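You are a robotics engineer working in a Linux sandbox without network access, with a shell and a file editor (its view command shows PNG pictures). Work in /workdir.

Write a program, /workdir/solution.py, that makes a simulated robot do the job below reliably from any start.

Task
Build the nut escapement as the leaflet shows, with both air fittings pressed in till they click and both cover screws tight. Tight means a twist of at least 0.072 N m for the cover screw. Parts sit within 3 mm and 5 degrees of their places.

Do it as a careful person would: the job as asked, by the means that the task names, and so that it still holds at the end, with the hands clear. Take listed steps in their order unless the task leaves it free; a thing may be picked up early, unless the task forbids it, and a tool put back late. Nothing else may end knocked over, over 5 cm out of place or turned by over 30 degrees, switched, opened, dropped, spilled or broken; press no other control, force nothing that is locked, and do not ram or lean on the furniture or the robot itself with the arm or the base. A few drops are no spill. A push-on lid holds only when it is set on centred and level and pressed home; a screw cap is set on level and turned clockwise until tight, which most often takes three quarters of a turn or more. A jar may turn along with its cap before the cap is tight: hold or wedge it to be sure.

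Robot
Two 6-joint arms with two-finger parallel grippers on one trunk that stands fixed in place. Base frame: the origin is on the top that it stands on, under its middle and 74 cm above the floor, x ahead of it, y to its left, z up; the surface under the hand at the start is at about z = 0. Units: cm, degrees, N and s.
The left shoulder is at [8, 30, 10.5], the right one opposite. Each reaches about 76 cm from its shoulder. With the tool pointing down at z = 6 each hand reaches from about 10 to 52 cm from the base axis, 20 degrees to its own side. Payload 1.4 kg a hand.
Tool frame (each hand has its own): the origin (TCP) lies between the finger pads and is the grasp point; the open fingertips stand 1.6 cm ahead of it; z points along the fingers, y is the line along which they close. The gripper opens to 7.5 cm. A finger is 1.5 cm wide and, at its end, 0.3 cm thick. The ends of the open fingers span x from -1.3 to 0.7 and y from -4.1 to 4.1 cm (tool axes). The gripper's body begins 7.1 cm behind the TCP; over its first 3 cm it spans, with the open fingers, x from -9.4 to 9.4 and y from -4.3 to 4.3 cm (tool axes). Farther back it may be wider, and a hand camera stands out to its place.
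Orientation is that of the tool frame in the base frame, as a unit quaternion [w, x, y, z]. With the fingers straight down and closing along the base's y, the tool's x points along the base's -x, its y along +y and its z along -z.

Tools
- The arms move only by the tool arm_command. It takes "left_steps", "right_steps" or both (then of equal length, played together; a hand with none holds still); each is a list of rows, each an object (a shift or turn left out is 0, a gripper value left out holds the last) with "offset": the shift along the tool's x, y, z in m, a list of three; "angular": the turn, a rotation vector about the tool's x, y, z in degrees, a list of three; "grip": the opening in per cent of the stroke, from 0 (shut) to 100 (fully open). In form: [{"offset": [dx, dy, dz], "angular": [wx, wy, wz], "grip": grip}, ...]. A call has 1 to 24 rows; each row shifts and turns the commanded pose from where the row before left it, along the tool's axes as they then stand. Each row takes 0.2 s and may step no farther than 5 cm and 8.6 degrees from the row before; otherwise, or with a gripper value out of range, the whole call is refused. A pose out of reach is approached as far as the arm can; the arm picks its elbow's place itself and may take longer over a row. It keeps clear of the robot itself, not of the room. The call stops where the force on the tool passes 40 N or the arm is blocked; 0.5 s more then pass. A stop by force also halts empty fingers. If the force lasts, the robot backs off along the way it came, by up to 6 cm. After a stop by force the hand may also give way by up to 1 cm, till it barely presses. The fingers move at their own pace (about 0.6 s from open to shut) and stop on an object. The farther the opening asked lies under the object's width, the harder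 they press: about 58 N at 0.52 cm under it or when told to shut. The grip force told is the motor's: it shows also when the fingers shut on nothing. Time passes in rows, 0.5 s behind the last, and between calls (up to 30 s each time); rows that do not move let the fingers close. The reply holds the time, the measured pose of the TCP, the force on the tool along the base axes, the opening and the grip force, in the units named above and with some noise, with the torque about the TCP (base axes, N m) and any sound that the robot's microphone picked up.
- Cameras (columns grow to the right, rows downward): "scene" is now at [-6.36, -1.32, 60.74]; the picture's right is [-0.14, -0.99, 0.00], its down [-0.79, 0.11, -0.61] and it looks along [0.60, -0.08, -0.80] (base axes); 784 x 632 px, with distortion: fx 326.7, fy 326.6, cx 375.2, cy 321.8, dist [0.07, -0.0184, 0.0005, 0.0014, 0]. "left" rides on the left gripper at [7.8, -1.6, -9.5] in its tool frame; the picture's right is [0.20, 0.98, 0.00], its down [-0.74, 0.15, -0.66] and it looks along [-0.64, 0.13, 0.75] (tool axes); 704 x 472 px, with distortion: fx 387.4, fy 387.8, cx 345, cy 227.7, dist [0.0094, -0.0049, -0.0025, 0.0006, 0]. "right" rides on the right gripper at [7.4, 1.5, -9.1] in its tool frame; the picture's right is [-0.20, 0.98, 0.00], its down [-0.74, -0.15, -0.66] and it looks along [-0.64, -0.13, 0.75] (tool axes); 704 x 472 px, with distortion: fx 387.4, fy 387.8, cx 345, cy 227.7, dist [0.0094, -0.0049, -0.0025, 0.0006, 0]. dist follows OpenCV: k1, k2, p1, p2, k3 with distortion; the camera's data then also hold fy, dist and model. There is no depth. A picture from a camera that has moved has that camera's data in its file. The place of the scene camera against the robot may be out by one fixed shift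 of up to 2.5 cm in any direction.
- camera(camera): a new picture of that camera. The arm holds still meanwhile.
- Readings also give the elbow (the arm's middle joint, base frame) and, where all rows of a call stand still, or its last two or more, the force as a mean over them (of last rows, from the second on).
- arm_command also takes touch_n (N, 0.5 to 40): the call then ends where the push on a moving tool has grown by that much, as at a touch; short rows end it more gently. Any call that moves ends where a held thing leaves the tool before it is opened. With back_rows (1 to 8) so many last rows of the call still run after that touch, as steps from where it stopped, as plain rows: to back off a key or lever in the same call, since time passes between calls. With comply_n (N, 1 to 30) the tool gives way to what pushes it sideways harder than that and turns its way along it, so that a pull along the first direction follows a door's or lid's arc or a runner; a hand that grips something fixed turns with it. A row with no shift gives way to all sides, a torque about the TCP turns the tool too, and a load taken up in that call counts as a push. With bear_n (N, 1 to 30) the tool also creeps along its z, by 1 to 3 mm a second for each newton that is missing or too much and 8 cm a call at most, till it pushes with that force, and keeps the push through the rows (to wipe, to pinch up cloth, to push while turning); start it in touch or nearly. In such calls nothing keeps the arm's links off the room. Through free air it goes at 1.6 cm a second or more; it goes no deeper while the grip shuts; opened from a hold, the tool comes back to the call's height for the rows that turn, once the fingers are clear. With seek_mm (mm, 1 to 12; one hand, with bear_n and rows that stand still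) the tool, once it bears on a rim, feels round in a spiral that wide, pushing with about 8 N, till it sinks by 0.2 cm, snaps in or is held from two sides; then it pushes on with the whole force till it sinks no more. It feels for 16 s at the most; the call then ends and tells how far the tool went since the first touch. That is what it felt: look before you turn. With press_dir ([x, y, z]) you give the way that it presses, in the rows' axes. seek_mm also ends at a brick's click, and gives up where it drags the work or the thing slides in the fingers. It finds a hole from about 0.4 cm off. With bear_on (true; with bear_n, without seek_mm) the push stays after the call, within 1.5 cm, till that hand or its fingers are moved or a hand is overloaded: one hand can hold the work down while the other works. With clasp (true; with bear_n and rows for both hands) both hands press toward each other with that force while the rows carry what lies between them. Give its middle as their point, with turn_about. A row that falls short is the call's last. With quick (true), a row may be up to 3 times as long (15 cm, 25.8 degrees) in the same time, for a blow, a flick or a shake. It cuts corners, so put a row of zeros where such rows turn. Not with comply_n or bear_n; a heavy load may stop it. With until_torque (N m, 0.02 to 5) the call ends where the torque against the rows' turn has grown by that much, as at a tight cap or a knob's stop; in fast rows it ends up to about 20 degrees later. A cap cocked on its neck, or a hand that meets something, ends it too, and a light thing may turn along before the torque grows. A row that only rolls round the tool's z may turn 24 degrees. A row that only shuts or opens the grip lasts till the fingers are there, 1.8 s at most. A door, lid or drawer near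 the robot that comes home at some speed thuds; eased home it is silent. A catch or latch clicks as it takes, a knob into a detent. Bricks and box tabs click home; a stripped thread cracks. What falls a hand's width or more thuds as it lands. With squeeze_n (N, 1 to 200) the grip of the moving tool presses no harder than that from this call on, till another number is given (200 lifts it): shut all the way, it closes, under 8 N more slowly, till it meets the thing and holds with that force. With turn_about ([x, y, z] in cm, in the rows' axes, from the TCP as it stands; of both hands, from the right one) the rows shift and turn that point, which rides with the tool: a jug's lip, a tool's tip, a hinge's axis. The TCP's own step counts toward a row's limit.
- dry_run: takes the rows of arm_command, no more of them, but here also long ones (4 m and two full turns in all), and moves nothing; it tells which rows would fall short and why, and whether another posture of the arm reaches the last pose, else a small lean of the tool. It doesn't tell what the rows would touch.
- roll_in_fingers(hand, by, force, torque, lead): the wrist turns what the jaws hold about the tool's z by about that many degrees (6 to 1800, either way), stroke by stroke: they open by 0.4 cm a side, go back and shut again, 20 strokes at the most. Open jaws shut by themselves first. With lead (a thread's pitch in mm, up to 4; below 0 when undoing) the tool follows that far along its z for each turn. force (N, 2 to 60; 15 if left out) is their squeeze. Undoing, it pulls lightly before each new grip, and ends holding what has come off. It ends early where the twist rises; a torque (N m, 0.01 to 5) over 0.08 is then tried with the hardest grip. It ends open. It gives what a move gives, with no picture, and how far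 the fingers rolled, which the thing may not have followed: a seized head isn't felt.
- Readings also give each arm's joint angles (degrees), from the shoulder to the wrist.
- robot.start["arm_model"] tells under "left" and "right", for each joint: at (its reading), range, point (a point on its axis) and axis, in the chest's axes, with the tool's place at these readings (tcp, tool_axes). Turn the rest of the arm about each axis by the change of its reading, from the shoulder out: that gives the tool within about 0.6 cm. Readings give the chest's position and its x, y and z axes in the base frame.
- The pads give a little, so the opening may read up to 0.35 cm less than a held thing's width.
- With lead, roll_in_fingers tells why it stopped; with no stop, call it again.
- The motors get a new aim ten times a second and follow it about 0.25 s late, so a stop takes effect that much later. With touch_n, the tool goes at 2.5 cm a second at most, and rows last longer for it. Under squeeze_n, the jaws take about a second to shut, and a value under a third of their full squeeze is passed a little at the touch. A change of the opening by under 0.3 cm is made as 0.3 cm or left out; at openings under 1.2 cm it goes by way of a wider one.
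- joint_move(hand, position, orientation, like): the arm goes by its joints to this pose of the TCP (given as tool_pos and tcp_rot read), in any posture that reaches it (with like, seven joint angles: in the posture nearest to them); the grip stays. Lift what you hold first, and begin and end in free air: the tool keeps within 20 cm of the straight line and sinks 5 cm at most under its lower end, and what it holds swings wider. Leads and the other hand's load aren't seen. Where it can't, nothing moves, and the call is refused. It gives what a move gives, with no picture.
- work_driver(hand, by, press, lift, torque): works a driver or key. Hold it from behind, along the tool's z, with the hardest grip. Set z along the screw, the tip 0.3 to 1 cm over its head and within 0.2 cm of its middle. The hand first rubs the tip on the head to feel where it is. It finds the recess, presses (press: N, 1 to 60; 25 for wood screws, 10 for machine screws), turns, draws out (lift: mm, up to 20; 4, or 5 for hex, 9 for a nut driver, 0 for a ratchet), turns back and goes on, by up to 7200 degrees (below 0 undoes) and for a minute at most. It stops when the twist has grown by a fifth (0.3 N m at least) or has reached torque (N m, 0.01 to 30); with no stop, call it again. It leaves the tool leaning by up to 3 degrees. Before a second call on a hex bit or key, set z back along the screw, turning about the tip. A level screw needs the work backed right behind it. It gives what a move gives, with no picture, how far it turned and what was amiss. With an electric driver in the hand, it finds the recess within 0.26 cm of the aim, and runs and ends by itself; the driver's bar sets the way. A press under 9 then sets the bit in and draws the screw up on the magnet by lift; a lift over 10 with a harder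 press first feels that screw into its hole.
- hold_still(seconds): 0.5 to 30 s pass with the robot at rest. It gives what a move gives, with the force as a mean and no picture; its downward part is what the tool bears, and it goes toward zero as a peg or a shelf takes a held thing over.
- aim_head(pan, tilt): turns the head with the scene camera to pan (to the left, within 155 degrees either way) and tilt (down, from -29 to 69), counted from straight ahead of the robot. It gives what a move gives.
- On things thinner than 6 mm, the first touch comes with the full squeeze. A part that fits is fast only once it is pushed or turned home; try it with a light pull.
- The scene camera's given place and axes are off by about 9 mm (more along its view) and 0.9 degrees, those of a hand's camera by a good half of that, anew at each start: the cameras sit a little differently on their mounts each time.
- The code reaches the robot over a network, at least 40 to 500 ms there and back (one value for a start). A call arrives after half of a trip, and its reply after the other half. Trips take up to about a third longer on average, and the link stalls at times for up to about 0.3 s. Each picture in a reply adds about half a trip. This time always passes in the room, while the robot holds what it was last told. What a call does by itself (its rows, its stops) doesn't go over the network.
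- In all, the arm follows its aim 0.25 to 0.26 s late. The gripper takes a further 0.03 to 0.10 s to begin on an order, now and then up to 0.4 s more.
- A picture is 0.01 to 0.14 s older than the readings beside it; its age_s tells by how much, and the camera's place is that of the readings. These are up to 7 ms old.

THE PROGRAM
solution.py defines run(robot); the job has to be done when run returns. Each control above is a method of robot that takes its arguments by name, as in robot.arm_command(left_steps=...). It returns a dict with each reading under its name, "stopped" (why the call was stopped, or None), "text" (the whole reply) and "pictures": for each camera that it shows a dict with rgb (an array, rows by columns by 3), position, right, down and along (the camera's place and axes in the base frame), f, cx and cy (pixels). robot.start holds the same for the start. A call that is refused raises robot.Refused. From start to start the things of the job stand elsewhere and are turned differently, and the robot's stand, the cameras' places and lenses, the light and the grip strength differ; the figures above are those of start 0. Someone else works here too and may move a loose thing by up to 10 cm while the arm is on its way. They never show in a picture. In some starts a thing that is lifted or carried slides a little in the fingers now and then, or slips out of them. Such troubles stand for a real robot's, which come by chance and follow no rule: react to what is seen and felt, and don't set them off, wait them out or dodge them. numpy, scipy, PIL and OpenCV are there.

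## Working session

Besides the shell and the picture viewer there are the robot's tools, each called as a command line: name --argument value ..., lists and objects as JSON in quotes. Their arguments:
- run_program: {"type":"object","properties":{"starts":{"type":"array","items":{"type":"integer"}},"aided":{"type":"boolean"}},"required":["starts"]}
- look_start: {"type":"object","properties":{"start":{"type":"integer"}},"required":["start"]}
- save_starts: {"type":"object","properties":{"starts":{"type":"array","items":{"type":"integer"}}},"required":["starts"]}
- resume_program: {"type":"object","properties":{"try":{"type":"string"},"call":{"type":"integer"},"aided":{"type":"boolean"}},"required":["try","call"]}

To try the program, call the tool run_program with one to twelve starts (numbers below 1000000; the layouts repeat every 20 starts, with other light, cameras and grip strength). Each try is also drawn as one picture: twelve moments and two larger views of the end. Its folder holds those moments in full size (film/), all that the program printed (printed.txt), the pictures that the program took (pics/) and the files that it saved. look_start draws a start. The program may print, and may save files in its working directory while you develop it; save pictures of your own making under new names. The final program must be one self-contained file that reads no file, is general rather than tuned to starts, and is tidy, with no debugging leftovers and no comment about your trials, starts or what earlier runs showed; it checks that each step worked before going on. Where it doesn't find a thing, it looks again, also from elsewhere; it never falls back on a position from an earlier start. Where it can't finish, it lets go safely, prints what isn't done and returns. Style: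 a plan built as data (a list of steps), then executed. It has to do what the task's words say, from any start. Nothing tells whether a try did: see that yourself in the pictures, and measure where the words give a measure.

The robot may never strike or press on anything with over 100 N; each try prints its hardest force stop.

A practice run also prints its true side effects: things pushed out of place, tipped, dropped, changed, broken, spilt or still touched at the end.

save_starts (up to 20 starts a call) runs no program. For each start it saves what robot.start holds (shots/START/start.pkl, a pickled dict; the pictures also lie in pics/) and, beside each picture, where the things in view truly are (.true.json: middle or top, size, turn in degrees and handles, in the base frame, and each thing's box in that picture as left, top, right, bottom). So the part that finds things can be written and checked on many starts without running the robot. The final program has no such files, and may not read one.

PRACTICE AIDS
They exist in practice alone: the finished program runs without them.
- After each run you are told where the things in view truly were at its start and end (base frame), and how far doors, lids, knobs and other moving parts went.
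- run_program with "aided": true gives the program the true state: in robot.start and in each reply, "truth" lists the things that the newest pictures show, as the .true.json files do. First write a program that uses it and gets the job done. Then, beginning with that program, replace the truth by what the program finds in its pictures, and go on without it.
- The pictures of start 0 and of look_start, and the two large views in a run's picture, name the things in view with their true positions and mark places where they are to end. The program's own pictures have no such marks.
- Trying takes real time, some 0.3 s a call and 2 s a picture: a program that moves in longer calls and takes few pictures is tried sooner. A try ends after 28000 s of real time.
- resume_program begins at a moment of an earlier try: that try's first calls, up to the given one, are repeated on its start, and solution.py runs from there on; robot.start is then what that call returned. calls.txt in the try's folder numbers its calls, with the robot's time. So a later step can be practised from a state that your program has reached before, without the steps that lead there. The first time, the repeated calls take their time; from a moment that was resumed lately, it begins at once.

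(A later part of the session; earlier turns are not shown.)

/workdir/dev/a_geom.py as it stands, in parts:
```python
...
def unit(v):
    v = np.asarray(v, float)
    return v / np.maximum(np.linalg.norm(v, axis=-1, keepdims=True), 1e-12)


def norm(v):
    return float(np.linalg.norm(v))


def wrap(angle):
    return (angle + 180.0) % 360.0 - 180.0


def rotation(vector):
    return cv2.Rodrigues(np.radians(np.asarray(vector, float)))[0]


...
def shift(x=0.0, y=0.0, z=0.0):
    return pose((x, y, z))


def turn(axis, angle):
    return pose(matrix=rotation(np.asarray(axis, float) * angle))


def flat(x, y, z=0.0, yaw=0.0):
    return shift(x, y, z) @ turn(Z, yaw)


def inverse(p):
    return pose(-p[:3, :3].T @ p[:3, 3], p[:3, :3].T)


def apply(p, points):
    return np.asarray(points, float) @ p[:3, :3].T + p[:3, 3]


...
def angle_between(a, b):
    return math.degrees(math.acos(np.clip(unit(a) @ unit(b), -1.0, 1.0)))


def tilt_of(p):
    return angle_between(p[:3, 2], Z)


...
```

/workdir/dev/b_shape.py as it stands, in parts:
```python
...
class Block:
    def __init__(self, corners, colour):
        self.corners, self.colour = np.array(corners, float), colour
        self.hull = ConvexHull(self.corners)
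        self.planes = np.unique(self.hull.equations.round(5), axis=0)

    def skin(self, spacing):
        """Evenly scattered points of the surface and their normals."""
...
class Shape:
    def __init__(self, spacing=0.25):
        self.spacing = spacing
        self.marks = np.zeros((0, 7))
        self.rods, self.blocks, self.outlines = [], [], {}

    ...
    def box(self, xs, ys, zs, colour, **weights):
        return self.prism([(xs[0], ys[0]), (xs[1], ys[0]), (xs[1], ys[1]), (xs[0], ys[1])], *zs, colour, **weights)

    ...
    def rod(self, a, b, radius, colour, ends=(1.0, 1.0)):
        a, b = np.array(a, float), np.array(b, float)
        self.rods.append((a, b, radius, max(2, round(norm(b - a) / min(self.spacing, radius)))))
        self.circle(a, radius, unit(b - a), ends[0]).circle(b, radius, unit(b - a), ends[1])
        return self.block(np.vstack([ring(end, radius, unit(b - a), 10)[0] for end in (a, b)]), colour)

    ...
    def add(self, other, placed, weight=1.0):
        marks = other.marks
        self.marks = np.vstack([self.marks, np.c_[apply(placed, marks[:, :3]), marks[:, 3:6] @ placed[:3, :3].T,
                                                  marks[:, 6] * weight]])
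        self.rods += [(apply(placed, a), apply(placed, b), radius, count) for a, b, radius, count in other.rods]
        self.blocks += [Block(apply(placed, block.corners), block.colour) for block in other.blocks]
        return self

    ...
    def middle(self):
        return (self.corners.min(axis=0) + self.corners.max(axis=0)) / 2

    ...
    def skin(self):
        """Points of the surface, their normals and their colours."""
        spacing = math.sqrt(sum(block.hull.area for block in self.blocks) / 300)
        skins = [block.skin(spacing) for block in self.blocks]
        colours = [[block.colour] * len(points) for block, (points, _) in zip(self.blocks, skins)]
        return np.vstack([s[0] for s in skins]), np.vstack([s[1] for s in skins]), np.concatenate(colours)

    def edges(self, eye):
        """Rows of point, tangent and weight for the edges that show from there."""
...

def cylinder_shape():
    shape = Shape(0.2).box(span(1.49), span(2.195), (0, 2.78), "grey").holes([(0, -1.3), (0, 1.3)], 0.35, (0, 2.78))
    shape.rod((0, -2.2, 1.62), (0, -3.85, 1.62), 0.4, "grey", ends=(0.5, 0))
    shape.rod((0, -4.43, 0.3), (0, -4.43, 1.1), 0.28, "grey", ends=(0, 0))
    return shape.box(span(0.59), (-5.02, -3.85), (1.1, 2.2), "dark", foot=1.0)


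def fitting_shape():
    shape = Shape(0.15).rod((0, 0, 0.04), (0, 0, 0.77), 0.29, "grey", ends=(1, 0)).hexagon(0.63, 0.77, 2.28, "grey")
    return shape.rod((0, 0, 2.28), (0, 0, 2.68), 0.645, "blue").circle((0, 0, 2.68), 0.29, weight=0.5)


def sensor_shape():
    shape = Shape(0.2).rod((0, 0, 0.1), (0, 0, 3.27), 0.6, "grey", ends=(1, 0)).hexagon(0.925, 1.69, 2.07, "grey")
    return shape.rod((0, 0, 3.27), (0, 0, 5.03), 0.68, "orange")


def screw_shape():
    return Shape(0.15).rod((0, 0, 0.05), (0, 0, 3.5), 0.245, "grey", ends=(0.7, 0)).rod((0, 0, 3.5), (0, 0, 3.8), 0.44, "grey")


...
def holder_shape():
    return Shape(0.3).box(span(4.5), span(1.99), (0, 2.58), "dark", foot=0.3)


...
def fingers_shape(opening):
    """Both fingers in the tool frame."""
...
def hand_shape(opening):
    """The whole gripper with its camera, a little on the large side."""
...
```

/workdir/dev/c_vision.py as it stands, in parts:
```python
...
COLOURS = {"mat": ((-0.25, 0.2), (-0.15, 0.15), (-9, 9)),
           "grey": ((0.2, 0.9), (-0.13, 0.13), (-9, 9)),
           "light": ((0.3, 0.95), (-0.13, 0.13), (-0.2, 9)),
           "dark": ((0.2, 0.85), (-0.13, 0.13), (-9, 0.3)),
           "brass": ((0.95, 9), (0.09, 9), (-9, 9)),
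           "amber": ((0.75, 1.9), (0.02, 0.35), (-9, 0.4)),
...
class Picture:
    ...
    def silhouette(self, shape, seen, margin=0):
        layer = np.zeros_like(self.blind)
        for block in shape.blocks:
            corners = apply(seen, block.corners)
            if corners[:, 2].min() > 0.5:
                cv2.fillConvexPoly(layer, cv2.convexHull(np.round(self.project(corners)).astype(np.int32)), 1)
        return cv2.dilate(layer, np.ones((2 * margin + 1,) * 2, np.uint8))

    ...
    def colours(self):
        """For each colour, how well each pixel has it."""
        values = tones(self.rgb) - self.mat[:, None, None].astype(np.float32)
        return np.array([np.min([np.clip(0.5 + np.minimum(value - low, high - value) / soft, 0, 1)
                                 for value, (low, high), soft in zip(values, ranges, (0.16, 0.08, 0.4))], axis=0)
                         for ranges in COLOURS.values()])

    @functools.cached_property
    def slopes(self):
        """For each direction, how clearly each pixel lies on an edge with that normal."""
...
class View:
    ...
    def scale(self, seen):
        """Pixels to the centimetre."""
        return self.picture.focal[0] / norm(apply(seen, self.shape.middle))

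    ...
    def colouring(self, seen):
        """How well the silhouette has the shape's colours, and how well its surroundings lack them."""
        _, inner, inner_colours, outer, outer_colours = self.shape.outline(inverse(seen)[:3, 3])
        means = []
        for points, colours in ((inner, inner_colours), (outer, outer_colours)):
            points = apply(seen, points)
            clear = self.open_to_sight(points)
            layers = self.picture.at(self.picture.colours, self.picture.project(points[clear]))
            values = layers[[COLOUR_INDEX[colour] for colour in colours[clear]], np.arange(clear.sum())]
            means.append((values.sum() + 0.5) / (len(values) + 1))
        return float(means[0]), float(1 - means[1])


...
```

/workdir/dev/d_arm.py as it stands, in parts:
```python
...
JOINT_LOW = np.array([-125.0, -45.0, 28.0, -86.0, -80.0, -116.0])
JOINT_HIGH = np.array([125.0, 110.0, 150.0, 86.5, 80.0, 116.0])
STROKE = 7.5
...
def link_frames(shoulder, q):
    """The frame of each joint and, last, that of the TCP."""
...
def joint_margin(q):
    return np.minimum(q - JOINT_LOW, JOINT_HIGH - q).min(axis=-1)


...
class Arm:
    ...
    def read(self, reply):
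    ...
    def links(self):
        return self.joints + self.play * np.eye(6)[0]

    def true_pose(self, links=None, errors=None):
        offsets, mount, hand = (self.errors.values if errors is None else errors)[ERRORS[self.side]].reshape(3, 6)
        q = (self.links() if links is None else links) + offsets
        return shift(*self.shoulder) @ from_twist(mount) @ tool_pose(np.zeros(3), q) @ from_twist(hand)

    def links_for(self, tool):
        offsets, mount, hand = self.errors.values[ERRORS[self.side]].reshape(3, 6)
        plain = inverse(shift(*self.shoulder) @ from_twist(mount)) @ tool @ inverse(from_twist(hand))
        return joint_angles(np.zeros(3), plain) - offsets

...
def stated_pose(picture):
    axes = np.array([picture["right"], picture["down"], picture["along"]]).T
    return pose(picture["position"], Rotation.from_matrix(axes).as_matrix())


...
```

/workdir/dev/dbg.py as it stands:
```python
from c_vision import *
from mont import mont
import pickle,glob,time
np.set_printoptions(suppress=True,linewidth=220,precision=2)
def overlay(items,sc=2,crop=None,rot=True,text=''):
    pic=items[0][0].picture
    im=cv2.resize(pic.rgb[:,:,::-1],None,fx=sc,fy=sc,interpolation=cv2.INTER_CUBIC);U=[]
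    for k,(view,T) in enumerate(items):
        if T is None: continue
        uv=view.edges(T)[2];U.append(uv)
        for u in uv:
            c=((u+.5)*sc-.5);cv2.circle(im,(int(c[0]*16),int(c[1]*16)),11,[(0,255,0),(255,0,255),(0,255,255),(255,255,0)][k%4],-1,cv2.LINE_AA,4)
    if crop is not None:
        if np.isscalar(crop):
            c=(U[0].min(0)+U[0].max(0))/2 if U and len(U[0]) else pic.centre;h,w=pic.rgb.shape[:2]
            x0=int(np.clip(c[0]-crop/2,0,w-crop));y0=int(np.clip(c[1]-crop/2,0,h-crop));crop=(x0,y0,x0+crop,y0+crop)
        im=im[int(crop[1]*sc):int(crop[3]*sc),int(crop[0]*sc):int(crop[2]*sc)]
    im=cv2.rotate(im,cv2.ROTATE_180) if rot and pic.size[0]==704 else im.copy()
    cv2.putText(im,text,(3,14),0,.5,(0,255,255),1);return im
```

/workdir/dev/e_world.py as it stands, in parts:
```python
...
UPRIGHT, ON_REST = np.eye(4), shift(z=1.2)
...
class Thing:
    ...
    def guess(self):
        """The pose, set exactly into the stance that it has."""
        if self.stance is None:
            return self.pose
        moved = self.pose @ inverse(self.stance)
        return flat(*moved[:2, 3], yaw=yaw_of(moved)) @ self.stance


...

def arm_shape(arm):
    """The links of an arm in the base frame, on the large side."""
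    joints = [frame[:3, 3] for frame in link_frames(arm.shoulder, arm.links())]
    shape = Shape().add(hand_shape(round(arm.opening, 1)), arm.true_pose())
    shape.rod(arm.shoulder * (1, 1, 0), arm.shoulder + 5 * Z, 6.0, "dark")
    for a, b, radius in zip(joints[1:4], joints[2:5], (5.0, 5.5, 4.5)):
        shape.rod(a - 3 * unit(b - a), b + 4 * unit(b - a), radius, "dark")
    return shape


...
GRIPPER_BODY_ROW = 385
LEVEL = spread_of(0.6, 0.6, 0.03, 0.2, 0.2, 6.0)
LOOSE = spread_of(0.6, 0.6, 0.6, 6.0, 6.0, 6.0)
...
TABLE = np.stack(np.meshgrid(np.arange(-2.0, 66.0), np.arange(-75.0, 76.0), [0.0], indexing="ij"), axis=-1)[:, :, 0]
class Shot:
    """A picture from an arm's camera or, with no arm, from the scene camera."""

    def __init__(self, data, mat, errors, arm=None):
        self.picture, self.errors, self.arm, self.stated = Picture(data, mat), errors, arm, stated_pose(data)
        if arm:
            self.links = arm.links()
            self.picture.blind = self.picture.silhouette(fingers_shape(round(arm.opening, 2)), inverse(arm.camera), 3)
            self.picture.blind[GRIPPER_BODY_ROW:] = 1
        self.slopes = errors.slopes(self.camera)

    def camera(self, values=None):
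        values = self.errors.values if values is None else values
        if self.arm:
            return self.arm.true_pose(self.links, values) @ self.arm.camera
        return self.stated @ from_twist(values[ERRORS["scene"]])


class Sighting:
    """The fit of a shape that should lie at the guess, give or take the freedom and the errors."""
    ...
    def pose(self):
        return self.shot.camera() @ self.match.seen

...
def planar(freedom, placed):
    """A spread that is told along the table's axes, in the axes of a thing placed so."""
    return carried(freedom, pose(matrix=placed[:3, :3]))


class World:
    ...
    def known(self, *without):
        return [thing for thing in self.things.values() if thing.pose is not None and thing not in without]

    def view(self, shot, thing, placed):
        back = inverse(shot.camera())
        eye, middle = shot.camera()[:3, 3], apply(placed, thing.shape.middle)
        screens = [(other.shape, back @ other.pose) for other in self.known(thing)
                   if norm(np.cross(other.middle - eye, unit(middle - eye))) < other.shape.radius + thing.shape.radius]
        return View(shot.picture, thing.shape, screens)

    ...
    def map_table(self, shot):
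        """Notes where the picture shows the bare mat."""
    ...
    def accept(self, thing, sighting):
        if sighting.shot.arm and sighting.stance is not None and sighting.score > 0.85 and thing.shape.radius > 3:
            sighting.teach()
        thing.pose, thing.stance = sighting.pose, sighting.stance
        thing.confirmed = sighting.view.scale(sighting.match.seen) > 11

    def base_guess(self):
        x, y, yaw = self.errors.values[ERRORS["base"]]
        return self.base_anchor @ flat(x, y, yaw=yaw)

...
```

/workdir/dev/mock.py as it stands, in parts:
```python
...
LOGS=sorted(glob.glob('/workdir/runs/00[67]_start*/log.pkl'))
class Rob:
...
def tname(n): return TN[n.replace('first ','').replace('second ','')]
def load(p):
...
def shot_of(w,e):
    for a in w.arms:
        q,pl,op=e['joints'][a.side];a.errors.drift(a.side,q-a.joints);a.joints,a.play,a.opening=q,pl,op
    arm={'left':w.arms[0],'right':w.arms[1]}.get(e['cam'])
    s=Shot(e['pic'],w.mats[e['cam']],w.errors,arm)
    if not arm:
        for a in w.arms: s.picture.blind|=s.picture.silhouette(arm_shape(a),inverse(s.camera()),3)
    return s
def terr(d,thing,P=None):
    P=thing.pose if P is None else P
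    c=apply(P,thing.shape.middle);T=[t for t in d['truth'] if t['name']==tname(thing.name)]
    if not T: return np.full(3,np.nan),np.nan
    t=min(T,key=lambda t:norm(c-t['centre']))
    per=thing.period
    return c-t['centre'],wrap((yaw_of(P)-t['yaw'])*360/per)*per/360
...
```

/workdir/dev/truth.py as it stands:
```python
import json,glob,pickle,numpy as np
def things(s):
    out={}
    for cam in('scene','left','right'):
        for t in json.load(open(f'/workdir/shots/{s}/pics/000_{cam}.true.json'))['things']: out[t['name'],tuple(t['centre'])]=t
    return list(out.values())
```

View /workdir/tmp/c27.png

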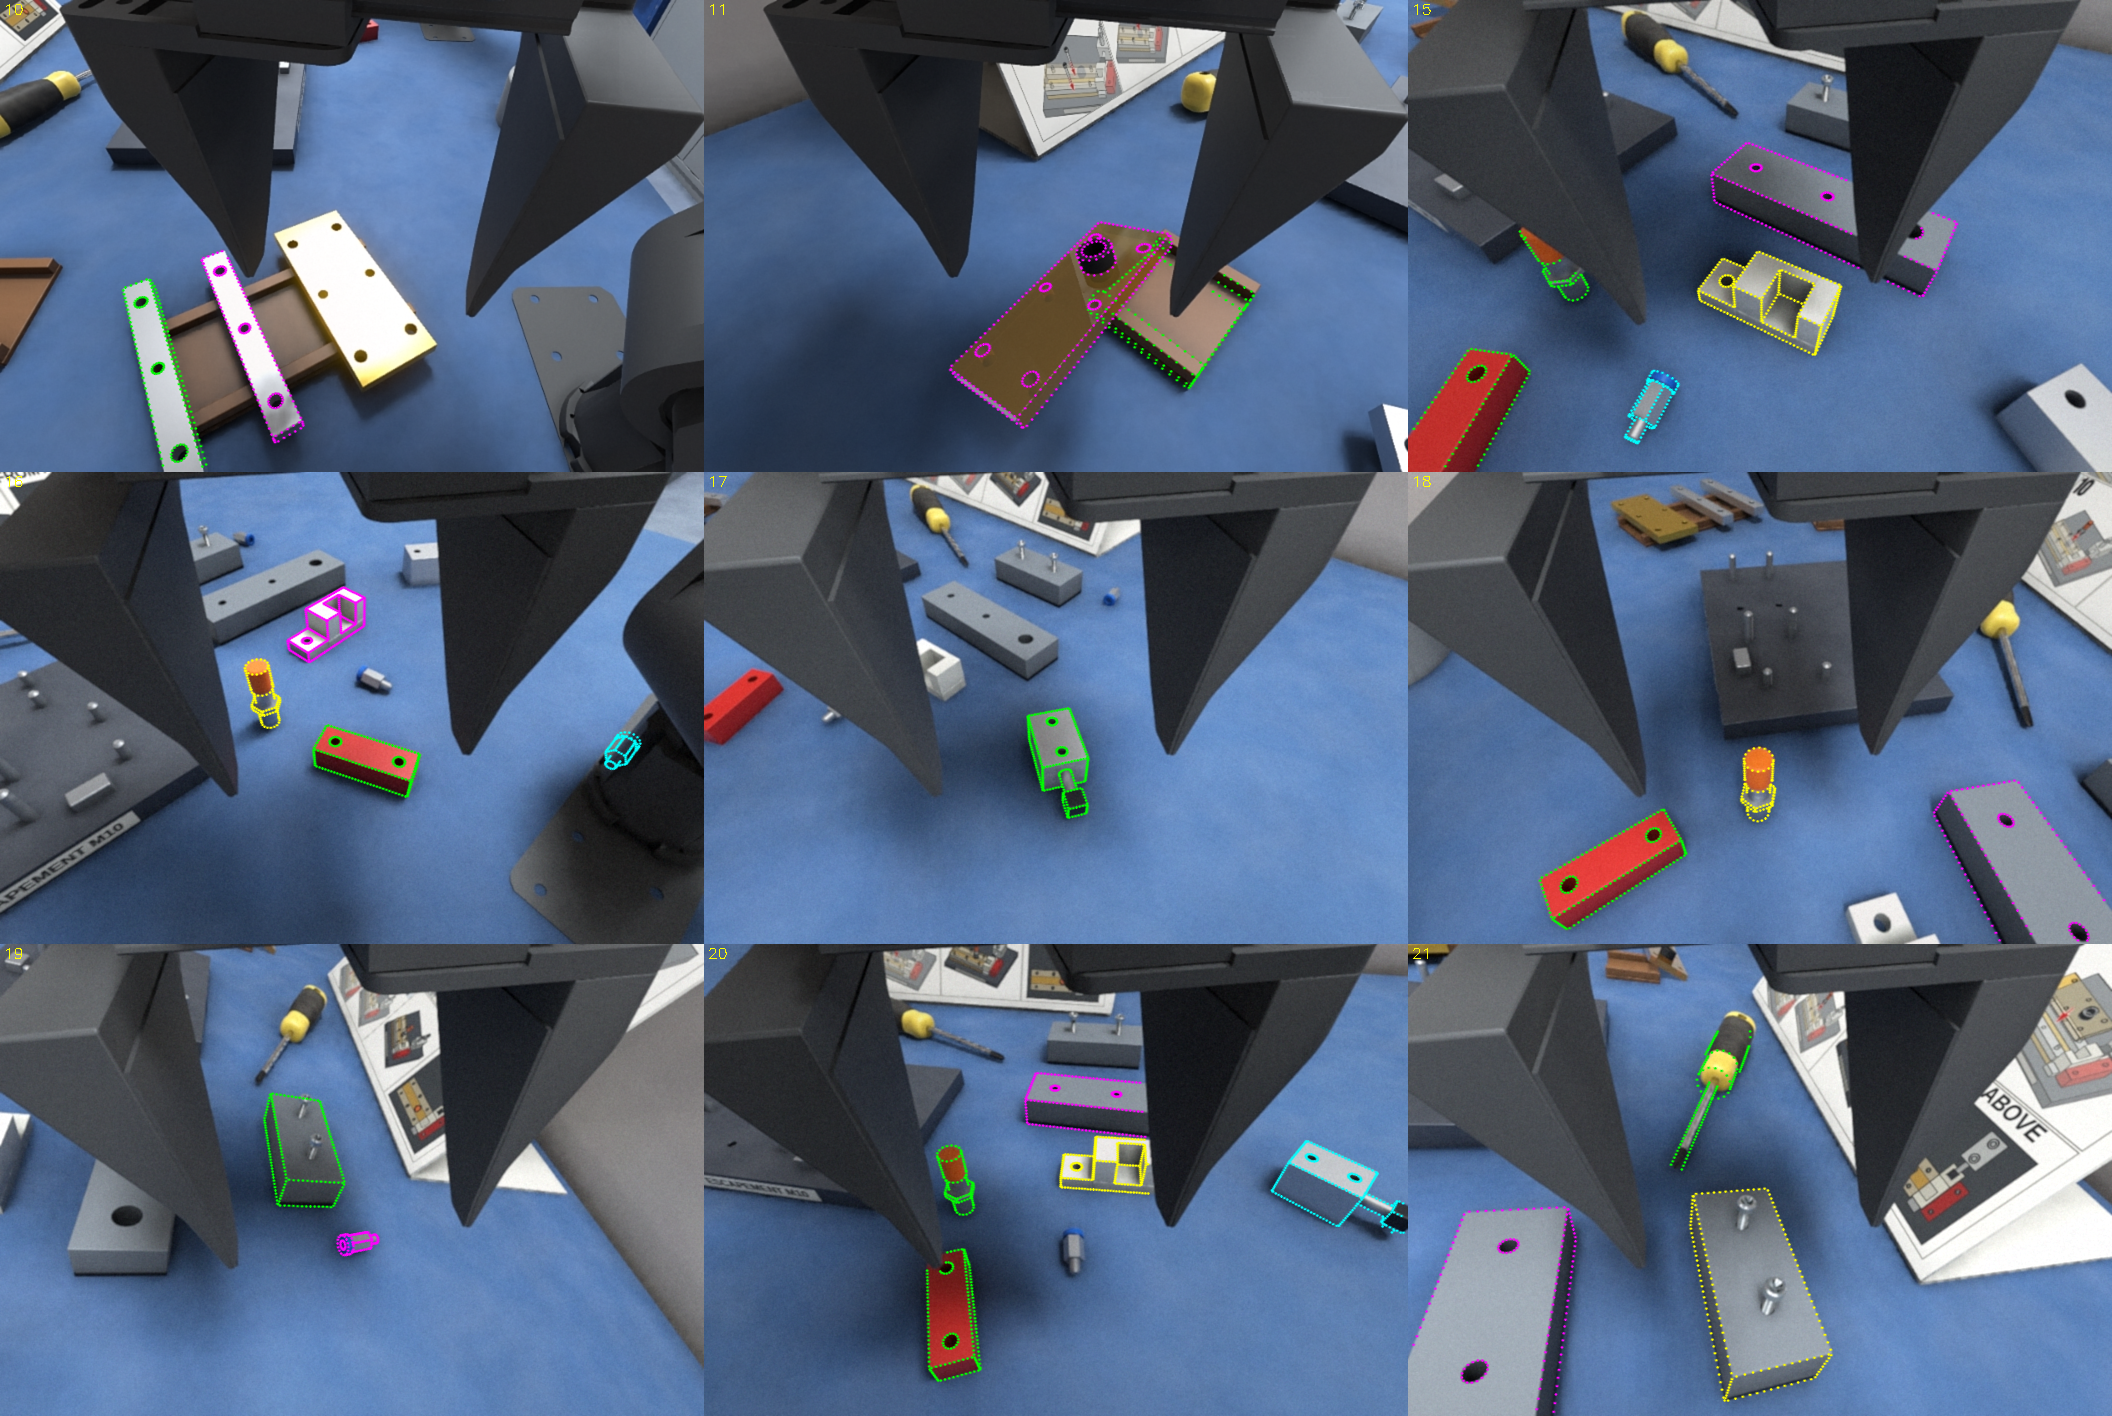

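```bash
cd /workdir/dev; python3 - <<'E'
t=open('c_vision.py').read()
t=t.replace('''           "light": ((0.3''','''           "chrome": ((0.15, 0.9), (-0.13, 0.13), (-9, 9)),
           "light": ((0.3''')
t=t.replace('''        return np.array([np.min([np.clip(0.5 + np.minimum(value - low, high - value) / soft, 0, 1)
                                 for value, (low, high), soft in zip(values, ranges, (0.16, 0.08, 0.4))], axis=0)
                         for ranges in COLOURS.values()])
''','''        layers = {name: np.min([np.clip(0.5 + np.minimum(value - low, high - value) / soft, 0, 1)
                                for value, (low, high), soft in zip(values, ranges, (0.16, 0.08, 0.4))], axis=0)
                  for name, ranges in COLOURS.items()}
        glare = np.clip((self.image[..., :2].min(axis=2) - 0.85) / 0.1, 0, 0.8)
        for name, alike in (("brass", glare), ("amber", glare), ("grey", glare), ("chrome", glare),
                            ("light", 0.7 * layers["grey"]), ("dark", 0.5 * layers["grey"])):
            layers[name] = np.maximum(layers[name], alike)
        return np.array(list(layers.values()))
''')
t=t.replace('''        for points, colours in ((inner, inner_colours), (outer, outer_colours)):''','''        for points, colours, mirroring in ((inner, inner_colours, 0.5), (outer, outer_colours, 0.0)):''')
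t=t.replace('''            means.append((values.sum() + 0.5) / (len(values) + 1))''','''            values = np.maximum(values, mirroring * (colours[clear] == "chrome"))
            means.append((values.sum() + 0.5) / (len(values) + 1))''')
open('c_vision.py','w').write(t)
t=open('b_shape.py').read()
for f in('fitting_shape','sensor_shape','screw_shape'):
    a=t.index('def '+f);b=t.index('\n\n\n',a);t=t[:a]+t[a:b].replace('"grey"','"chrome"')+t[b:]
t=t.replace('''(0, 2.58), "dark", foot=0.3)''','''(0, 2.58), "grey", foot=0.3)''')
open('b_shape.py','w').write(t)
t=open('e_world.py').read()
a=t.index('def arm_shape');b=t.index('# -----',a)
t=t[:a]+'''def arm_shape(arm, with_hand):
    """The mount and the links of an arm in the base frame, on the large side."""
    x, y, z = arm.shoulder
    joints = [frame[:3, 3] for frame in link_frames(arm.shoulder, arm.links())]
    shape = Shape().box((x - 4.5, x + 4.5), (y - 11, y + 11), (0, 0.5), "dark").rod((x, y, 0), (x, y, z + 5), 6.0, "dark")
    for a, b, radius in zip(joints[1:3 + with_hand], joints[2:5], (5.0, 5.5, 4.5)):
        for start, end in itertools.pairwise(np.linspace(a - 3 * unit(b - a), b + 4 * unit(b - a), 4)):
            shape.rod(start, end, radius, "dark")
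    return shape.add(hand_shape(round(arm.opening, 1)), arm.true_pose()) if with_hand else shape


'''+t[b:]
t=t.replace('''    def __init__(self, data, mat, errors, arm=None):
        self.picture, self.errors, self.arm, self.stated = Picture(data, mat), errors, arm, stated_pose(data)
        if arm:
            self.links = arm.links()
            self.picture.blind = self.picture.silhouette(fingers_shape(round(arm.opening, 2)), inverse(arm.camera), 3)
            self.picture.blind[GRIPPER_BODY_ROW:] = 1
        self.slopes = errors.slopes(self.camera)
''','''    def __init__(self, data, mat, errors, arms, arm=None):
        self.picture, self.errors, self.arm, self.stated = Picture(data, mat), errors, arm, stated_pose(data)
        if arm:
            self.links = arm.links()
            self.picture.blind = self.picture.silhouette(fingers_shape(round(arm.opening, 2)), inverse(arm.camera), 3)
            self.picture.blind[GRIPPER_BODY_ROW:] = 1
        for other in arms:
            self.picture.blind |= self.picture.silhouette(arm_shape(other, other is not arm), inverse(self.camera()), 2)
        self.slopes = errors.slopes(self.camera)
''')
open('e_world.py','w').write(t)
t=open('mock.py').read()
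a=t.index("    s=Shot(");b=t.index("def terr")
t=t[:a]+"    return Shot(e['pic'],w.mats[e['cam']],w.errors,w.arms,arm)\n"+t[b:]
t+='''
def restore(p):
    d=pickle.load(open(p,'rb'));w=World(Rob(d['start']))
    w.errors.values,w.errors.spread,w.base_anchor,P,C=pickle.load(open(p[:-7]+'state.pkl','rb'))
    for a,c in zip(w.arms,C): a.camera=c
    w.base.pose=w.base_guess();w.map_table(shot_of(w,d['log'][6]))
    return d,w
def truth_pose(t,th):
    if t['tilt']>45: return None
    return flat(*t['centre'][:2],t['foot_top_z'][0],yaw=t['yaw'])@shift(-th.shape.middle[0],-th.shape.middle[1])
'''
open('mock.py','w').write(t)
E
cat > t16.py <<'E'
from mock import *
import sys
R=[]
for p in LOGS:
    d,w=restore(p);off=terr(d,w.base)[0]*[1,1,0]
    for th in w.things.values():
        T=[t for t in d['truth'] if t['name']==tname(th.name)]
        if th.name in('stand','guide','plate','shuttle','cylinder','holder') and T: th.pose=shift(*off)@truth_pose(T[0],th);th.stance=shift(z=T[0]['foot_top_z'][0])
    for i,e in enumerate(d['log']):
        if i<7 or e['tag']=='base': continue
        h=shot_of(w,e)
        for th in w.known(w.base):
            v=w.view(h,th,th.pose);seen=inverse(h.camera())@th.pose
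            if v.edges(seen)[4]<.7 or v.scale(seen)<14: continue
            s=Sighting(h,v,th.guess(),LOOSE,6)
            if s.score<.85: continue
            P=s.pose;c=apply(P,th.shape.middle)[2]-apply(th.stance,th.shape.middle)[2]
            sd=np.sqrt(np.diag(s.prior-LOOSE));own=np.sqrt(np.diag(s.match.spread))
            R.append((th.name,e['tag']==tname(th.name),c,tilt_of(P),sd[2],sd[3],own[2],own[3:5].max(),norm(apply(s.match.seen,th.shape.middle))))
            l=Sighting(h,v,th.guess(),planar(LEVEL,th.pose),start=P,stance=th.stance);w.accept(th,l)
for n in sorted(set(r[0] for r in R)):
    A=np.array([r[2:] for r in R if r[0]==n]);print(n,len(A),'z mean %.3f sd %.3f | tilt rms %.2f | pred z %.3f tilt %.2f | own z %.3f tilt %.2f dist %.1f'%(A[:,0].mean(),A[:,0].std(),np.sqrt((A[:,1]**2).mean()),*A[:,2:].mean(0)))
E
python3 t16.py
```

```text
cylinder 17 z mean -0.050 sd 0.187 | tilt rms 0.72 | pred z 0.138 tilt 0.34 | own z 0.057 tilt 0.50 dist 22.4
guide 19 z mean 0.007 sd 0.245 | tilt rms 1.27 | pred z 0.211 tilt 0.50 | own z 0.091 tilt 0.77 dist 22.7
holder 14 z mean -0.060 sd 0.052 | tilt rms 1.20 | pred z 0.126 tilt 0.27 | own z 0.059 tilt 0.66 dist 23.0
plate 12 z mean 0.135 sd 0.192 | tilt rms 0.71 | pred z 0.202 tilt 0.38 | own z 0.045 tilt 0.48 dist 21.9
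shuttle 19 z mean 0.075 sd 0.194 | tilt rms 1.16 | pred z 0.179 tilt 0.45 | own z 0.060 tilt 0.48 dist 22.3
stand 10 z mean -0.092 sd 0.118 | tilt rms 0.61 | pred z 0.127 tilt 0.26 | own z 0.047 tilt 0.52 dist 23.2
```

```bash
cd /workdir/dev; cat > f_plan.py <<'E'
from e_world import *


# ---------------------------------------------------------------------------
# Room for the hand: ways through the air, viewpoints and grasps
# ---------------------------------------------------------------------------

FINGERTIP = 1.3
PAD = np.array([0.12, 0.0, FINGERTIP - 0.5])
TIP_CORNERS = np.array([(0.72, 0.0, FINGERTIP), (-0.46, 0.0, FINGERTIP)])
TIP_ROOM = 0.13
PICK_GAP, RELEASE_GAP = 1.0, 0.6
PARKED = np.array([52.0, -20.0, 118.0, 60.0, 0.0, 0.0])
MAST = Shape().rod((-4, 0, 0), (-4, 0, 4), 6.0, "dark").rod((-4, 0, 0), (-5, 0, 60), 3.0, "dark")


@functools.lru_cache(maxsize=None)
def hand_points(opening):
    """Points of the hand, and the room that each of them needs."""
    points = np.vstack([np.vstack([block.corners, block.skin(0.25 - 0.11 * block.corners[:, 2].mean())[0]])
                        for block in hand_shape(opening).blocks])
    return points, 0.08 + 0.065 * (FINGERTIP - points[:, 2])


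def raised(tools, height):
    return shift(z=height) @ tools


class Room:
    """What stands in the way of one arm."""

    def __init__(self, world, arm):
        self.arm = arm
        self.tall = [(MAST, np.eye(4))] + [(Shape().rod(other.shoulder * (1, 1, 0), other.shoulder + 4 * Z, 5.0, "dark"), np.eye(4))
                                           for other in world.arms]
        self.things = world.known()
        self.tall += [(thing.shape, thing.pose) for thing in self.things if thing.name == "leaflet"]
        self.height = 1.3 + max([5.1] + [apply(thing.pose, thing.shape.corners)[:, 2].max()
                                         for thing in self.things if thing.name != "leaflet"])

    def ease(self, tool, opening, moved=None, moved_to=None):
        """How many times the room it needs the hand has, at the fingertips and farther up."""
        local, needs = hand_points(round(opening, 1))
        points = apply(tool, local)
        gaps = points[:, 2].copy()
        for shape, placed in self.tall + [(thing.shape, moved_to if thing is moved else thing.pose) for thing in self.things]:
            near = np.linalg.norm(points - apply(placed, shape.middle), axis=1) < shape.radius + 3
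            if near.any():
                gaps[near] = np.minimum(gaps[near], shape.gap(apply(inverse(placed), points[near])))
        return (gaps / needs).min(), (gaps / needs)[needs > 0.4].min()

    def outline(self):
        """The corners of the hand and of what it holds."""
        corners = hand_shape(round(self.arm.opening, 1)).corners
        held = self.arm.held
        return np.vstack([corners, apply(held.seat, held.thing.shape.corners)]) if held else corners

    def hover(self, tool):
        """Link angles that hold the tool over all things, as like that pose as the arm and the room allow."""
        corners, points = self.outline(), np.vstack([self.outline(), hand_points(STROKE)[0][::5]])
        outward = unit((tool[:3, 3] - self.arm.shoulder) * (1, 1, 0))
        for back in (0, 2, -2, 4, -4, 7, -7, 10, 15, 20):
            tools = np.array([pose(tool[:3, 3] - back * outward, rotation(np.cross(outward, Z) * lean) @ tool[:3, :3])
                              for lean in range(0, 60, 3)])
            tools[:, 2, 3] += np.maximum(self.height - (tools[:, 2, :3] @ corners.T).min(axis=1) - tools[:, 2, 3], 0)
            links = self.arm.links_for(tools)
            links[:, 5] = np.clip(links[:, 5], JOINT_LOW[5] + 2, JOINT_HIGH[5] - 2)
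            for index in np.flatnonzero(joint_margin(links) > 1.5)[:1]:
                placed = apply(tools[index], points)
                if all(shape.gap(apply(inverse(where), placed)).min() > 1.2 for shape, where in self.tall):
                    return links[index]
        return PARKED * (self.arm.outward, 1, 1, 1, 1, 1)

    def way(self, start, goal):
        """Link angles on a way over all things from one hovering pose to another."""
        count = 1 + int(np.abs(goal - start)[:5].max() / 10)
        return [self.hover(self.arm.true_pose(links)) for links in np.linspace(start, goal, count + 1)[1:-1]] + [goal]

    def viewpoint(self, point, distance, roll=0.0):
        """Link angles from which the camera has the point in view beside the fingers, and how poor that view is."""
        arm, options = self.arm, []
        azimuth = math.degrees(math.atan2(*(point - arm.shoulder)[1::-1]))
        for lean, spin, farther in itertools.product((-20, -10, 0, 10, 20, 30), (0, 35, -35, 70, -70), (0.8, 1, 1.25, 1.6, 2)):
            facing = turn(Z, azimuth) @ turn(Y, 180 - lean) @ turn(Z, wrap(roll + spin))
            sight = (facing @ arm.camera)[:3, :3] @ unit((0, -0.17, 1))
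            tool = shift(*(point - farther * distance * sight - (facing @ arm.camera)[:3, 3])) @ facing
            links = arm.links_for(tool)
            if joint_margin(links) > 2 and links[2] < 135 and apply(tool, self.outline())[:, 2].min() > self.height:
                options.append((angle_between(sight, -Z) / 30 + abs(spin) / 70 + 3 * abs(math.log(farther)), len(options), tool))
        for cost, _, tool in sorted(options):
            if self.ease(tool, STROKE)[1] > 2:
                return arm.links_for(tool), cost
        return None, math.inf


class Grip:
    """Where the pads meet a thing, the direction in which they close and the width between them, in its own frame."""

    def __init__(self, point, axis, width, cost=0.0):
        self.point, self.axis, self.width, self.cost = np.array(point, float), np.array(axis, float), width, cost


def round_grips(height, width):
    return [Grip((0, 0, height), rotation(Z * angle) @ X, width) for angle in range(0, 180, 15)]


GRIPS = {"plate": [Grip((0, 0, 0.4), Y, 4.8)],
         "rail": [Grip((0, 0, 0.5), Y, 1.5), Grip((2, 0, 0.5), Y, 1.5, 1.0), Grip((-2, 0, 0.5), Y, 1.5, 1.0)],
         "cover": [Grip((0, 0, 0.4), Y, 4.8), Grip((2, 0, 0.4), Y, 4.8, 0.7), Grip((-2, 0, 0.4), Y, 4.8, 1.0)],
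         "guide": [Grip((0, 0, 0.9), X, 2.0), Grip((0, 0, 0.9), Y, 6.0, 1.0)],
         "shuttle": [Grip((0, 0.36, 2.5), X, 2.4), Grip((0, 0.36, 2.75), X, 2.4, 1.0), Grip((0, -1.1, 1.9), Y, 4.4, 1.5)],
         "cylinder": [Grip((0, -0.2, 1.7), X, 3.0)],
         "sensor": round_grips(4.0, 1.36),
         "screw": round_grips(3.65, 0.88),
         "fitting": [Grip((0, 0, height), X, 1.28, 3 * abs(height - 1.6)) for height in (1.6, 1.3, 1.9)]
         + [Grip((aside, 0, 1.35), Z, 2.7, 1.0 + abs(aside)) for aside in (0, 0.35, -0.35)]}


class Grasp:
    """One arm's hold on a thing: 'tool' is the pose of the tool in the thing's frame."""

    def __init__(self, arm, grip, tool, cost):
        self.arm, self.grip, self.tool, self.cost = arm, grip, tool, cost

    def strain(self, placed, rise):
        """The cost of the joint limits for a thing placed so, and for lifting it from there."""
        links = [self.arm.links_for(raised(placed @ self.tool, height)) for height in (0.0, rise)]
        margin = np.minimum(joint_margin(links[0]), joint_margin(links[1]) + 2.0)
        return np.where(margin > 3.5, 8.0 / np.maximum(margin, 1.0) + np.maximum(links[0][..., 2] - 128, 0) / 8, math.inf)


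def grasps_of(thing, arm, placed):
    """The grasps on a thing that lies so: its grips, each with the tool tipped and leaning by various angles."""
    up, floor = placed[2, :3], apply(placed, thing.shape.corners)[:, 2].min()
    for grip, way, tip, lean in itertools.product(GRIPS[thing.name.split()[-1]], (1, -1), (0, 10, -10, 20, -20, 30, -30, 40, -40),
                                                  (0, 12, -12)):
        if abs(grip.axis @ up) > 0.5:
            continue
        down = unit(grip.axis * (grip.axis @ up) - up)
        axes = np.array([np.cross(way * grip.axis, down), way * grip.axis, down]).T @ rotation(X * lean) @ rotation(Y * tip)
        tool = pose(grip.point - axes @ PAD, axes)
        spread = (grip.width + PICK_GAP) / 2 * abs(math.sin(math.radians(lean)))
        lowest = apply(placed @ tool, TIP_CORNERS)[:, 2].min() - spread
        if tilt_of(placed) < 3 or tilt_of(placed) > 80:
            tool[:3, 3] += up * max(floor + TIP_ROOM - lowest, 0.0)
        if spread < 0.5:
            yield Grasp(arm, grip, tool, grip.cost + (tip / 28) ** 2 + abs(lean) / 3), lean == 0


class Planner:
    def __init__(self, world):
        self.world = world

    def crowding(self, room, thing, grasp, placed, gap):
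        tips, body = room.ease(placed @ grasp.tool, min(grasp.grip.width + gap, STROKE), thing, placed)
        return 2.0 / body if tips >= 1.0 else math.inf

    def pick_cost(self, room, thing, grasp, placed):
        cost = grasp.cost + grasp.strain(placed, 2.5)
        if cost == math.inf:
            return cost
        roomy = self.crowding(room, thing, grasp, placed, PICK_GAP)
        return cost + (roomy if roomy < math.inf else 2.0 + self.crowding(room, thing, grasp, placed, RELEASE_GAP))

    def seat_cost(self, room, thing, grasp, seats, rise):
        """The cost of the best of the seats for that grasp, and that seat."""
        tools = seats @ grasp.tool
        sight = (tools @ grasp.arm.camera)[:, 2, 2]
        costs = grasp.strain(seats, rise) + 6.0 * np.maximum(sight + 0.6, 0)
        options = [(costs[index] + self.crowding(room, thing, grasp, seats[index], RELEASE_GAP), index)
                   for index in np.argsort(costs)[:6] if costs[index] < math.inf]
        cost, index = min(options, default=(math.inf, 0))
        return cost, seats[index]

    def next_move(self, thing, seats, rise):
        """A grasp and where it takes the thing: to one of the seats, or else to a spot on the table that leads there."""
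        rooms = {arm: Room(self.world, arm) for arm in self.world.arms}
        placed = thing.guess()
        starts = [(self.pick_cost(rooms[arm], thing, grasp, placed), grasp, square)
                  for arm in rooms for grasp, square in grasps_of(thing, arm, placed)]
        starts = sorted((start for start in starts if start[0] < math.inf), key=lambda start: start[0])
        best = (math.inf, None, None)
        for cost, grasp, square in starts:
            if square and cost < best[0]:
                more, seat = self.seat_cost(rooms[grasp.arm], thing, grasp, seats, rise)
                best = min(best, (cost + more, grasp, seat), key=lambda move: move[0])
        if best[0] > 7.0:
            staged = self.staging(rooms, thing, [start[:2] for start in starts[:8]], seats, rise)
            if staged[0] < best[0]:
                return staged[1], staged[2], False
        return best[1], best[2], True

    def staging(self, rooms, thing, starts, seats, rise):
        """The cost, first grasp and spot for taking a thing to its seat by way of the table."""
        stance = thing.stance if thing.stance is not None and tilt_of(thing.stance) > 80 else UPRIGHT
        if not starts or (thing.shape.radius > 2 and thing.name.endswith("screw") and stance is UPRIGHT):
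            return math.inf, None, None
        stance = shift(*(-apply(stance, thing.shape.middle) * (1, 1, 0))) @ stance
        ends = [(grasp.cost + self.seat_cost(rooms[arm], thing, grasp, seats, rise)[0], grasp)
                for arm in rooms for grasp, square in grasps_of(thing, arm, stance) if square]
        ends = sorted((end for end in ends if end[0] < math.inf), key=lambda end: end[0])[:8]
        space = cv2.distanceTransform(np.pad(self.world.bare, 1).astype(np.uint8), cv2.DIST_L2, 5)[1:-1:2, 1:-1:2]
        spots, space = TABLE[::2, ::2][space > thing.shape.radius + 2], space[space > thing.shape.radius + 2]
        if not ends or not len(spots):
            return math.inf, None, None
        poses = np.repeat([[turn(Z, yaw) @ stance for yaw in range(0, 360, 20)]], len(spots), axis=0)
        poses[:, :, :3, 3] += spots[:, None]
        costs = (5.0 / (space - thing.shape.radius) + np.linalg.norm(spots - thing.middle, axis=1) / 40)[:, None]
        first, second = (np.array([cost + grasp.strain(poses, 2.5) for cost, grasp in options]) for options in (starts, ends))
        costs = costs + first.min(axis=0) + second.min(axis=0)
        best = (math.inf, None, None)
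        for index in zip(*np.unravel_index(np.argsort(costs, axis=None)[:300], costs.shape)):
            cost = costs[index]
            if cost + 1.0 < best[0]:
                grasps = [options[table[:, index[0], index[1]].argmin()][1] for options, table in ((starts, first), (ends, second))]
                cost += sum(self.crowding(rooms[grasp.arm], thing, grasp, poses[index], PICK_GAP) for grasp in grasps)
                best = min(best, (cost, grasps[0], poses[index]), key=lambda move: move[0])
        return best
E
cat > t17.py <<'E'
from mock import *
from f_plan import *
from truth import things
import sys
SEAT={'plate':((-2.75,-3.25,1.8),3.3),'first rail':((-2.75,-4.9,2.6),2.5),'second rail':((-2.75,-1.6,2.6),2.5),'guide':((6.8,-2.45,1.8),2.2),'shuttle':((4.5,-2,1.8),2.6),'cylinder':((4.5,4.75,1.8),2),
'first fitting':((4.5,3.45,3.8),1.6),'second fitting':((4.5,6.05,3.8),1.6),'cover':((-2.75,-3.25,3.6),1.8),'first screw':((-2.75,-4.9,1.8),3.2),'second screw':((-2.75,-1.6,1.8),3.2),'sensor':((-.15,-3.25,3.7),2.4)}
YB={}
def build(s):
    st=pickle.load(open(f'/workdir/shots/{s}/start.pkl','rb'));w=World(Rob(st));T=things(s);used=set()
    for th in w.things.values():
        for i,t in enumerate(T):
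            if t['name']==tname(th.name) and i not in used:
                used.add(i)
                if 'fitting' in th.name:
                    th.stance=th.stances[0];P=turn(Z,t['yaw']+90)@th.stance;th.pose=shift(*(np.array(t['centre'])-apply(P,th.shape.middle))*[1,1,0])@P
                else:
                    th.pose=truth_pose(t,th)
                    if t['tilt']>3: th.pose[2,3]=1.2
                    th.stance=shift(z=th.pose[2,3])
                break
    if w.base.pose is None:
        y=w.things['stand'].pose[1,3]+23.7 if w.things['stand'].pose is not None else 2.2
        w.base.pose=flat(w.things['stand'].pose[0,3]-5.2,y,yaw=-90)
    if w.things['leaflet'].pose is None: w.things['leaflet'].pose=flat(63.5,w.base.pose[1,3],yaw=-90)
    return w
def bare(w):
    P=TABLE.reshape(-1,3)+[0,0,.3];b=(abs(P[:,1]-w.base.pose[1,3])<60)&(P[:,0]>10)
    for t in w.known():
        c=apply(t.pose,t.shape.corners)[:,:2];h=ConvexHull(c).equations;b&=(P[:,:2]@h[:,:2].T+h[:,2]).max(1)>.5
    w.bare=b.reshape(w.bare.shape)
if __name__=='__main__':
  for s in range(int(sys.argv[1]),int(sys.argv[2])):
    w=build(s);pl=Planner(w);out=[];t0=time.time()
    for n,(p,rise) in SEAT.items():
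        th=w.things[n];seats=np.array([w.base.pose@shift(*p)@turn(Z,a) for a in np.arange(0,360,th.period if th.period>60 else 15)])
        txt=n.split()[-1][:3]+':'
        if th.pose is None: th.pose=seats[0];continue
        for k in range(3):
            bare(w);g,dest,final=pl.next_move(th,seats,rise)
            if g is None: txt+='FAIL%s'%th.middle.round();break
            txt+=g.arm.side[0].upper()+'%.0f'%tilt_of(th.pose@g.tool@turn(X,180))
            th.pose=dest
            if final: break
            th.stance=th.stance if 'fit' in n else UPRIGHT;txt+='>'
        th.pose=seats[0];out.append(txt)
    print(s,'%.0f'%w.base.pose[1,3],' '.join(out),'%.0fs'%(time.time()-t0),flush=True)
E
export OMP_NUM_THREADS=1 OPENBLAS_NUM_THREADS=1; (python3 t17.py 0 10 > ../tmp/o1 2>&1 &  python3 t17.py 10 20 > ../tmp/o2 2>&1; wait); cat ../tmp/o1 ../tmp/o2
```

```text
0 -8 pla:R10 rai:L0 rai:L10 gui:R10 shu:R0 fit:R10>L40 fit:R40 cov:L10 scr:R10 scr:R10 sen:R10 11s
1 -8 pla:R10 rai:L10 rai:L10 gui:R0 shu:R10 cyl:R0 fit:R40 cov:L10>L10 scr:R10 scr:R10 sen:R10 9s
2 -3 pla:L0 rai:L10 rai:L10 gui:L30 shu:R10 cyl:R10 fit:L40>L40 fit:L10>L40 cov:L10 scr:R10 scr:R10 sen:R0 14s
3 2 pla:L10 rai:L0 rai:L0 gui:R10 shu:R0 cyl:R0 fit:R10>R40 fit:R20>R40 cov:L10 scr:R10 scr:R10 sen:R10 13s
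4 12 pla:L10 rai:L0 rai:L0 gui:L0 shu:L10 cyl:R0>L10 fit:R10>L40 fit:R0>R30 cov:L10>L0 scr:R20 sen:L10 12s
5 -8 pla:R10 rai:L10 rai:L10 gui:R0 shu:R0 cyl:R10 fit:R0>R40 fit:R20>R40 cov:L10 scr:R10 scr:R10 sen:R10 12s
6 -3 pla:L0 rai:L10 rai:L10 gui:L20 shu:R10 cyl:R0 fit:R20>L40 fit:R0>L40 cov:L0 scr:R10 scr:R10 sen:R30 12s
7 -3 pla:L10 rai:L0 rai:L10 gui:L20 shu:R0 cyl:R10 fit:R20>R40 fit:R10>R40 cov:L10 scr:R10 scr:R10 sen:R10 12s
8 2 pla:L0 rai:L0 rai:L10 gui:R0 shu:R0 cyl:L10 fit:L10>L40 fit:R0>L40 cov:L10 scr:R10 scr:R10 sen:R20 13s
9 7 pla:L10 rai:L0 rai:L0 gui:R10 shu:L10 cyl:R10 fit:R0>L40 fit:R0>L40 cov:L10 scr:R10 scr:R20 sen:R20 13s
10 2 pla:R30 rai:L10 rai:L0 gui:R0 shu:R10 cyl:R10>R10 fit:L0>L40 fit:L40 cov:L10 scr:R10 scr:R10 sen:R10 12s
11 12 rai:L10 rai:L0 gui:L0 shu:R10 cyl:R10 fit:R0>L40 fit:L40 cov:L10>L0 scr:R10 scr:R20 sen:L10 11s
12 -8 pla:R10 rai:R10 rai:R10 gui:R0 shu:R10 cyl:R0 fit:FAIL[ 54. -10.   1.] fit:R0>R40 cov:L10 scr:R10 scr:R10 sen:R10 12s
13 22 pla:L10 rai:L0 gui:L0 shu:L10 cyl:L10 fit:L30 fit:L0>L40 cov:L10 scr:L10 scr:L20 sen:L10 12s
14 22 pla:L10 rai:L0 rai:L0 gui:R20 shu:L0 cyl:R10>L10 fit:R22>L40 fit:L0>L40 cov:L10 scr:L10 scr:L20 sen:L10 15s
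15 2 pla:L10 rai:L0 rai:L0 gui:R0 shu:L10 cyl:R10>R10 fit:R10>L40 fit:R0>L40 cov:L0 scr:R10 scr:R10 sen:R20 12s
16 -3 pla:R40 rai:L0 rai:L0 gui:L20 shu:R10 cyl:R10>R0 fit:R10>L40 fit:R10>L40 cov:L10 scr:R10 scr:R10 sen:R10 14s
17 2 pla:L0 rai:L0 rai:L0 gui:R10 shu:R0 cyl:R10 fit:R0>R40 fit:R10>L40 cov:L10>L0 scr:R10 scr:R10 sen:R10 13s
18 22 pla:L10 rai:L0 rai:L0 gui:R20 shu:L0 cyl:L0 fit:L30 fit:R30 cov:L0 scr:L10 scr:L10 sen:L10 7s
19 -3 pla:R30 rai:L10 rai:L0 gui:R0 shu:R20 cyl:R0>R0 fit:FAIL[ 15. -30.   1.] fit:L40 cov:L0 scr:R10 scr:R10 sen:R10 9s
```

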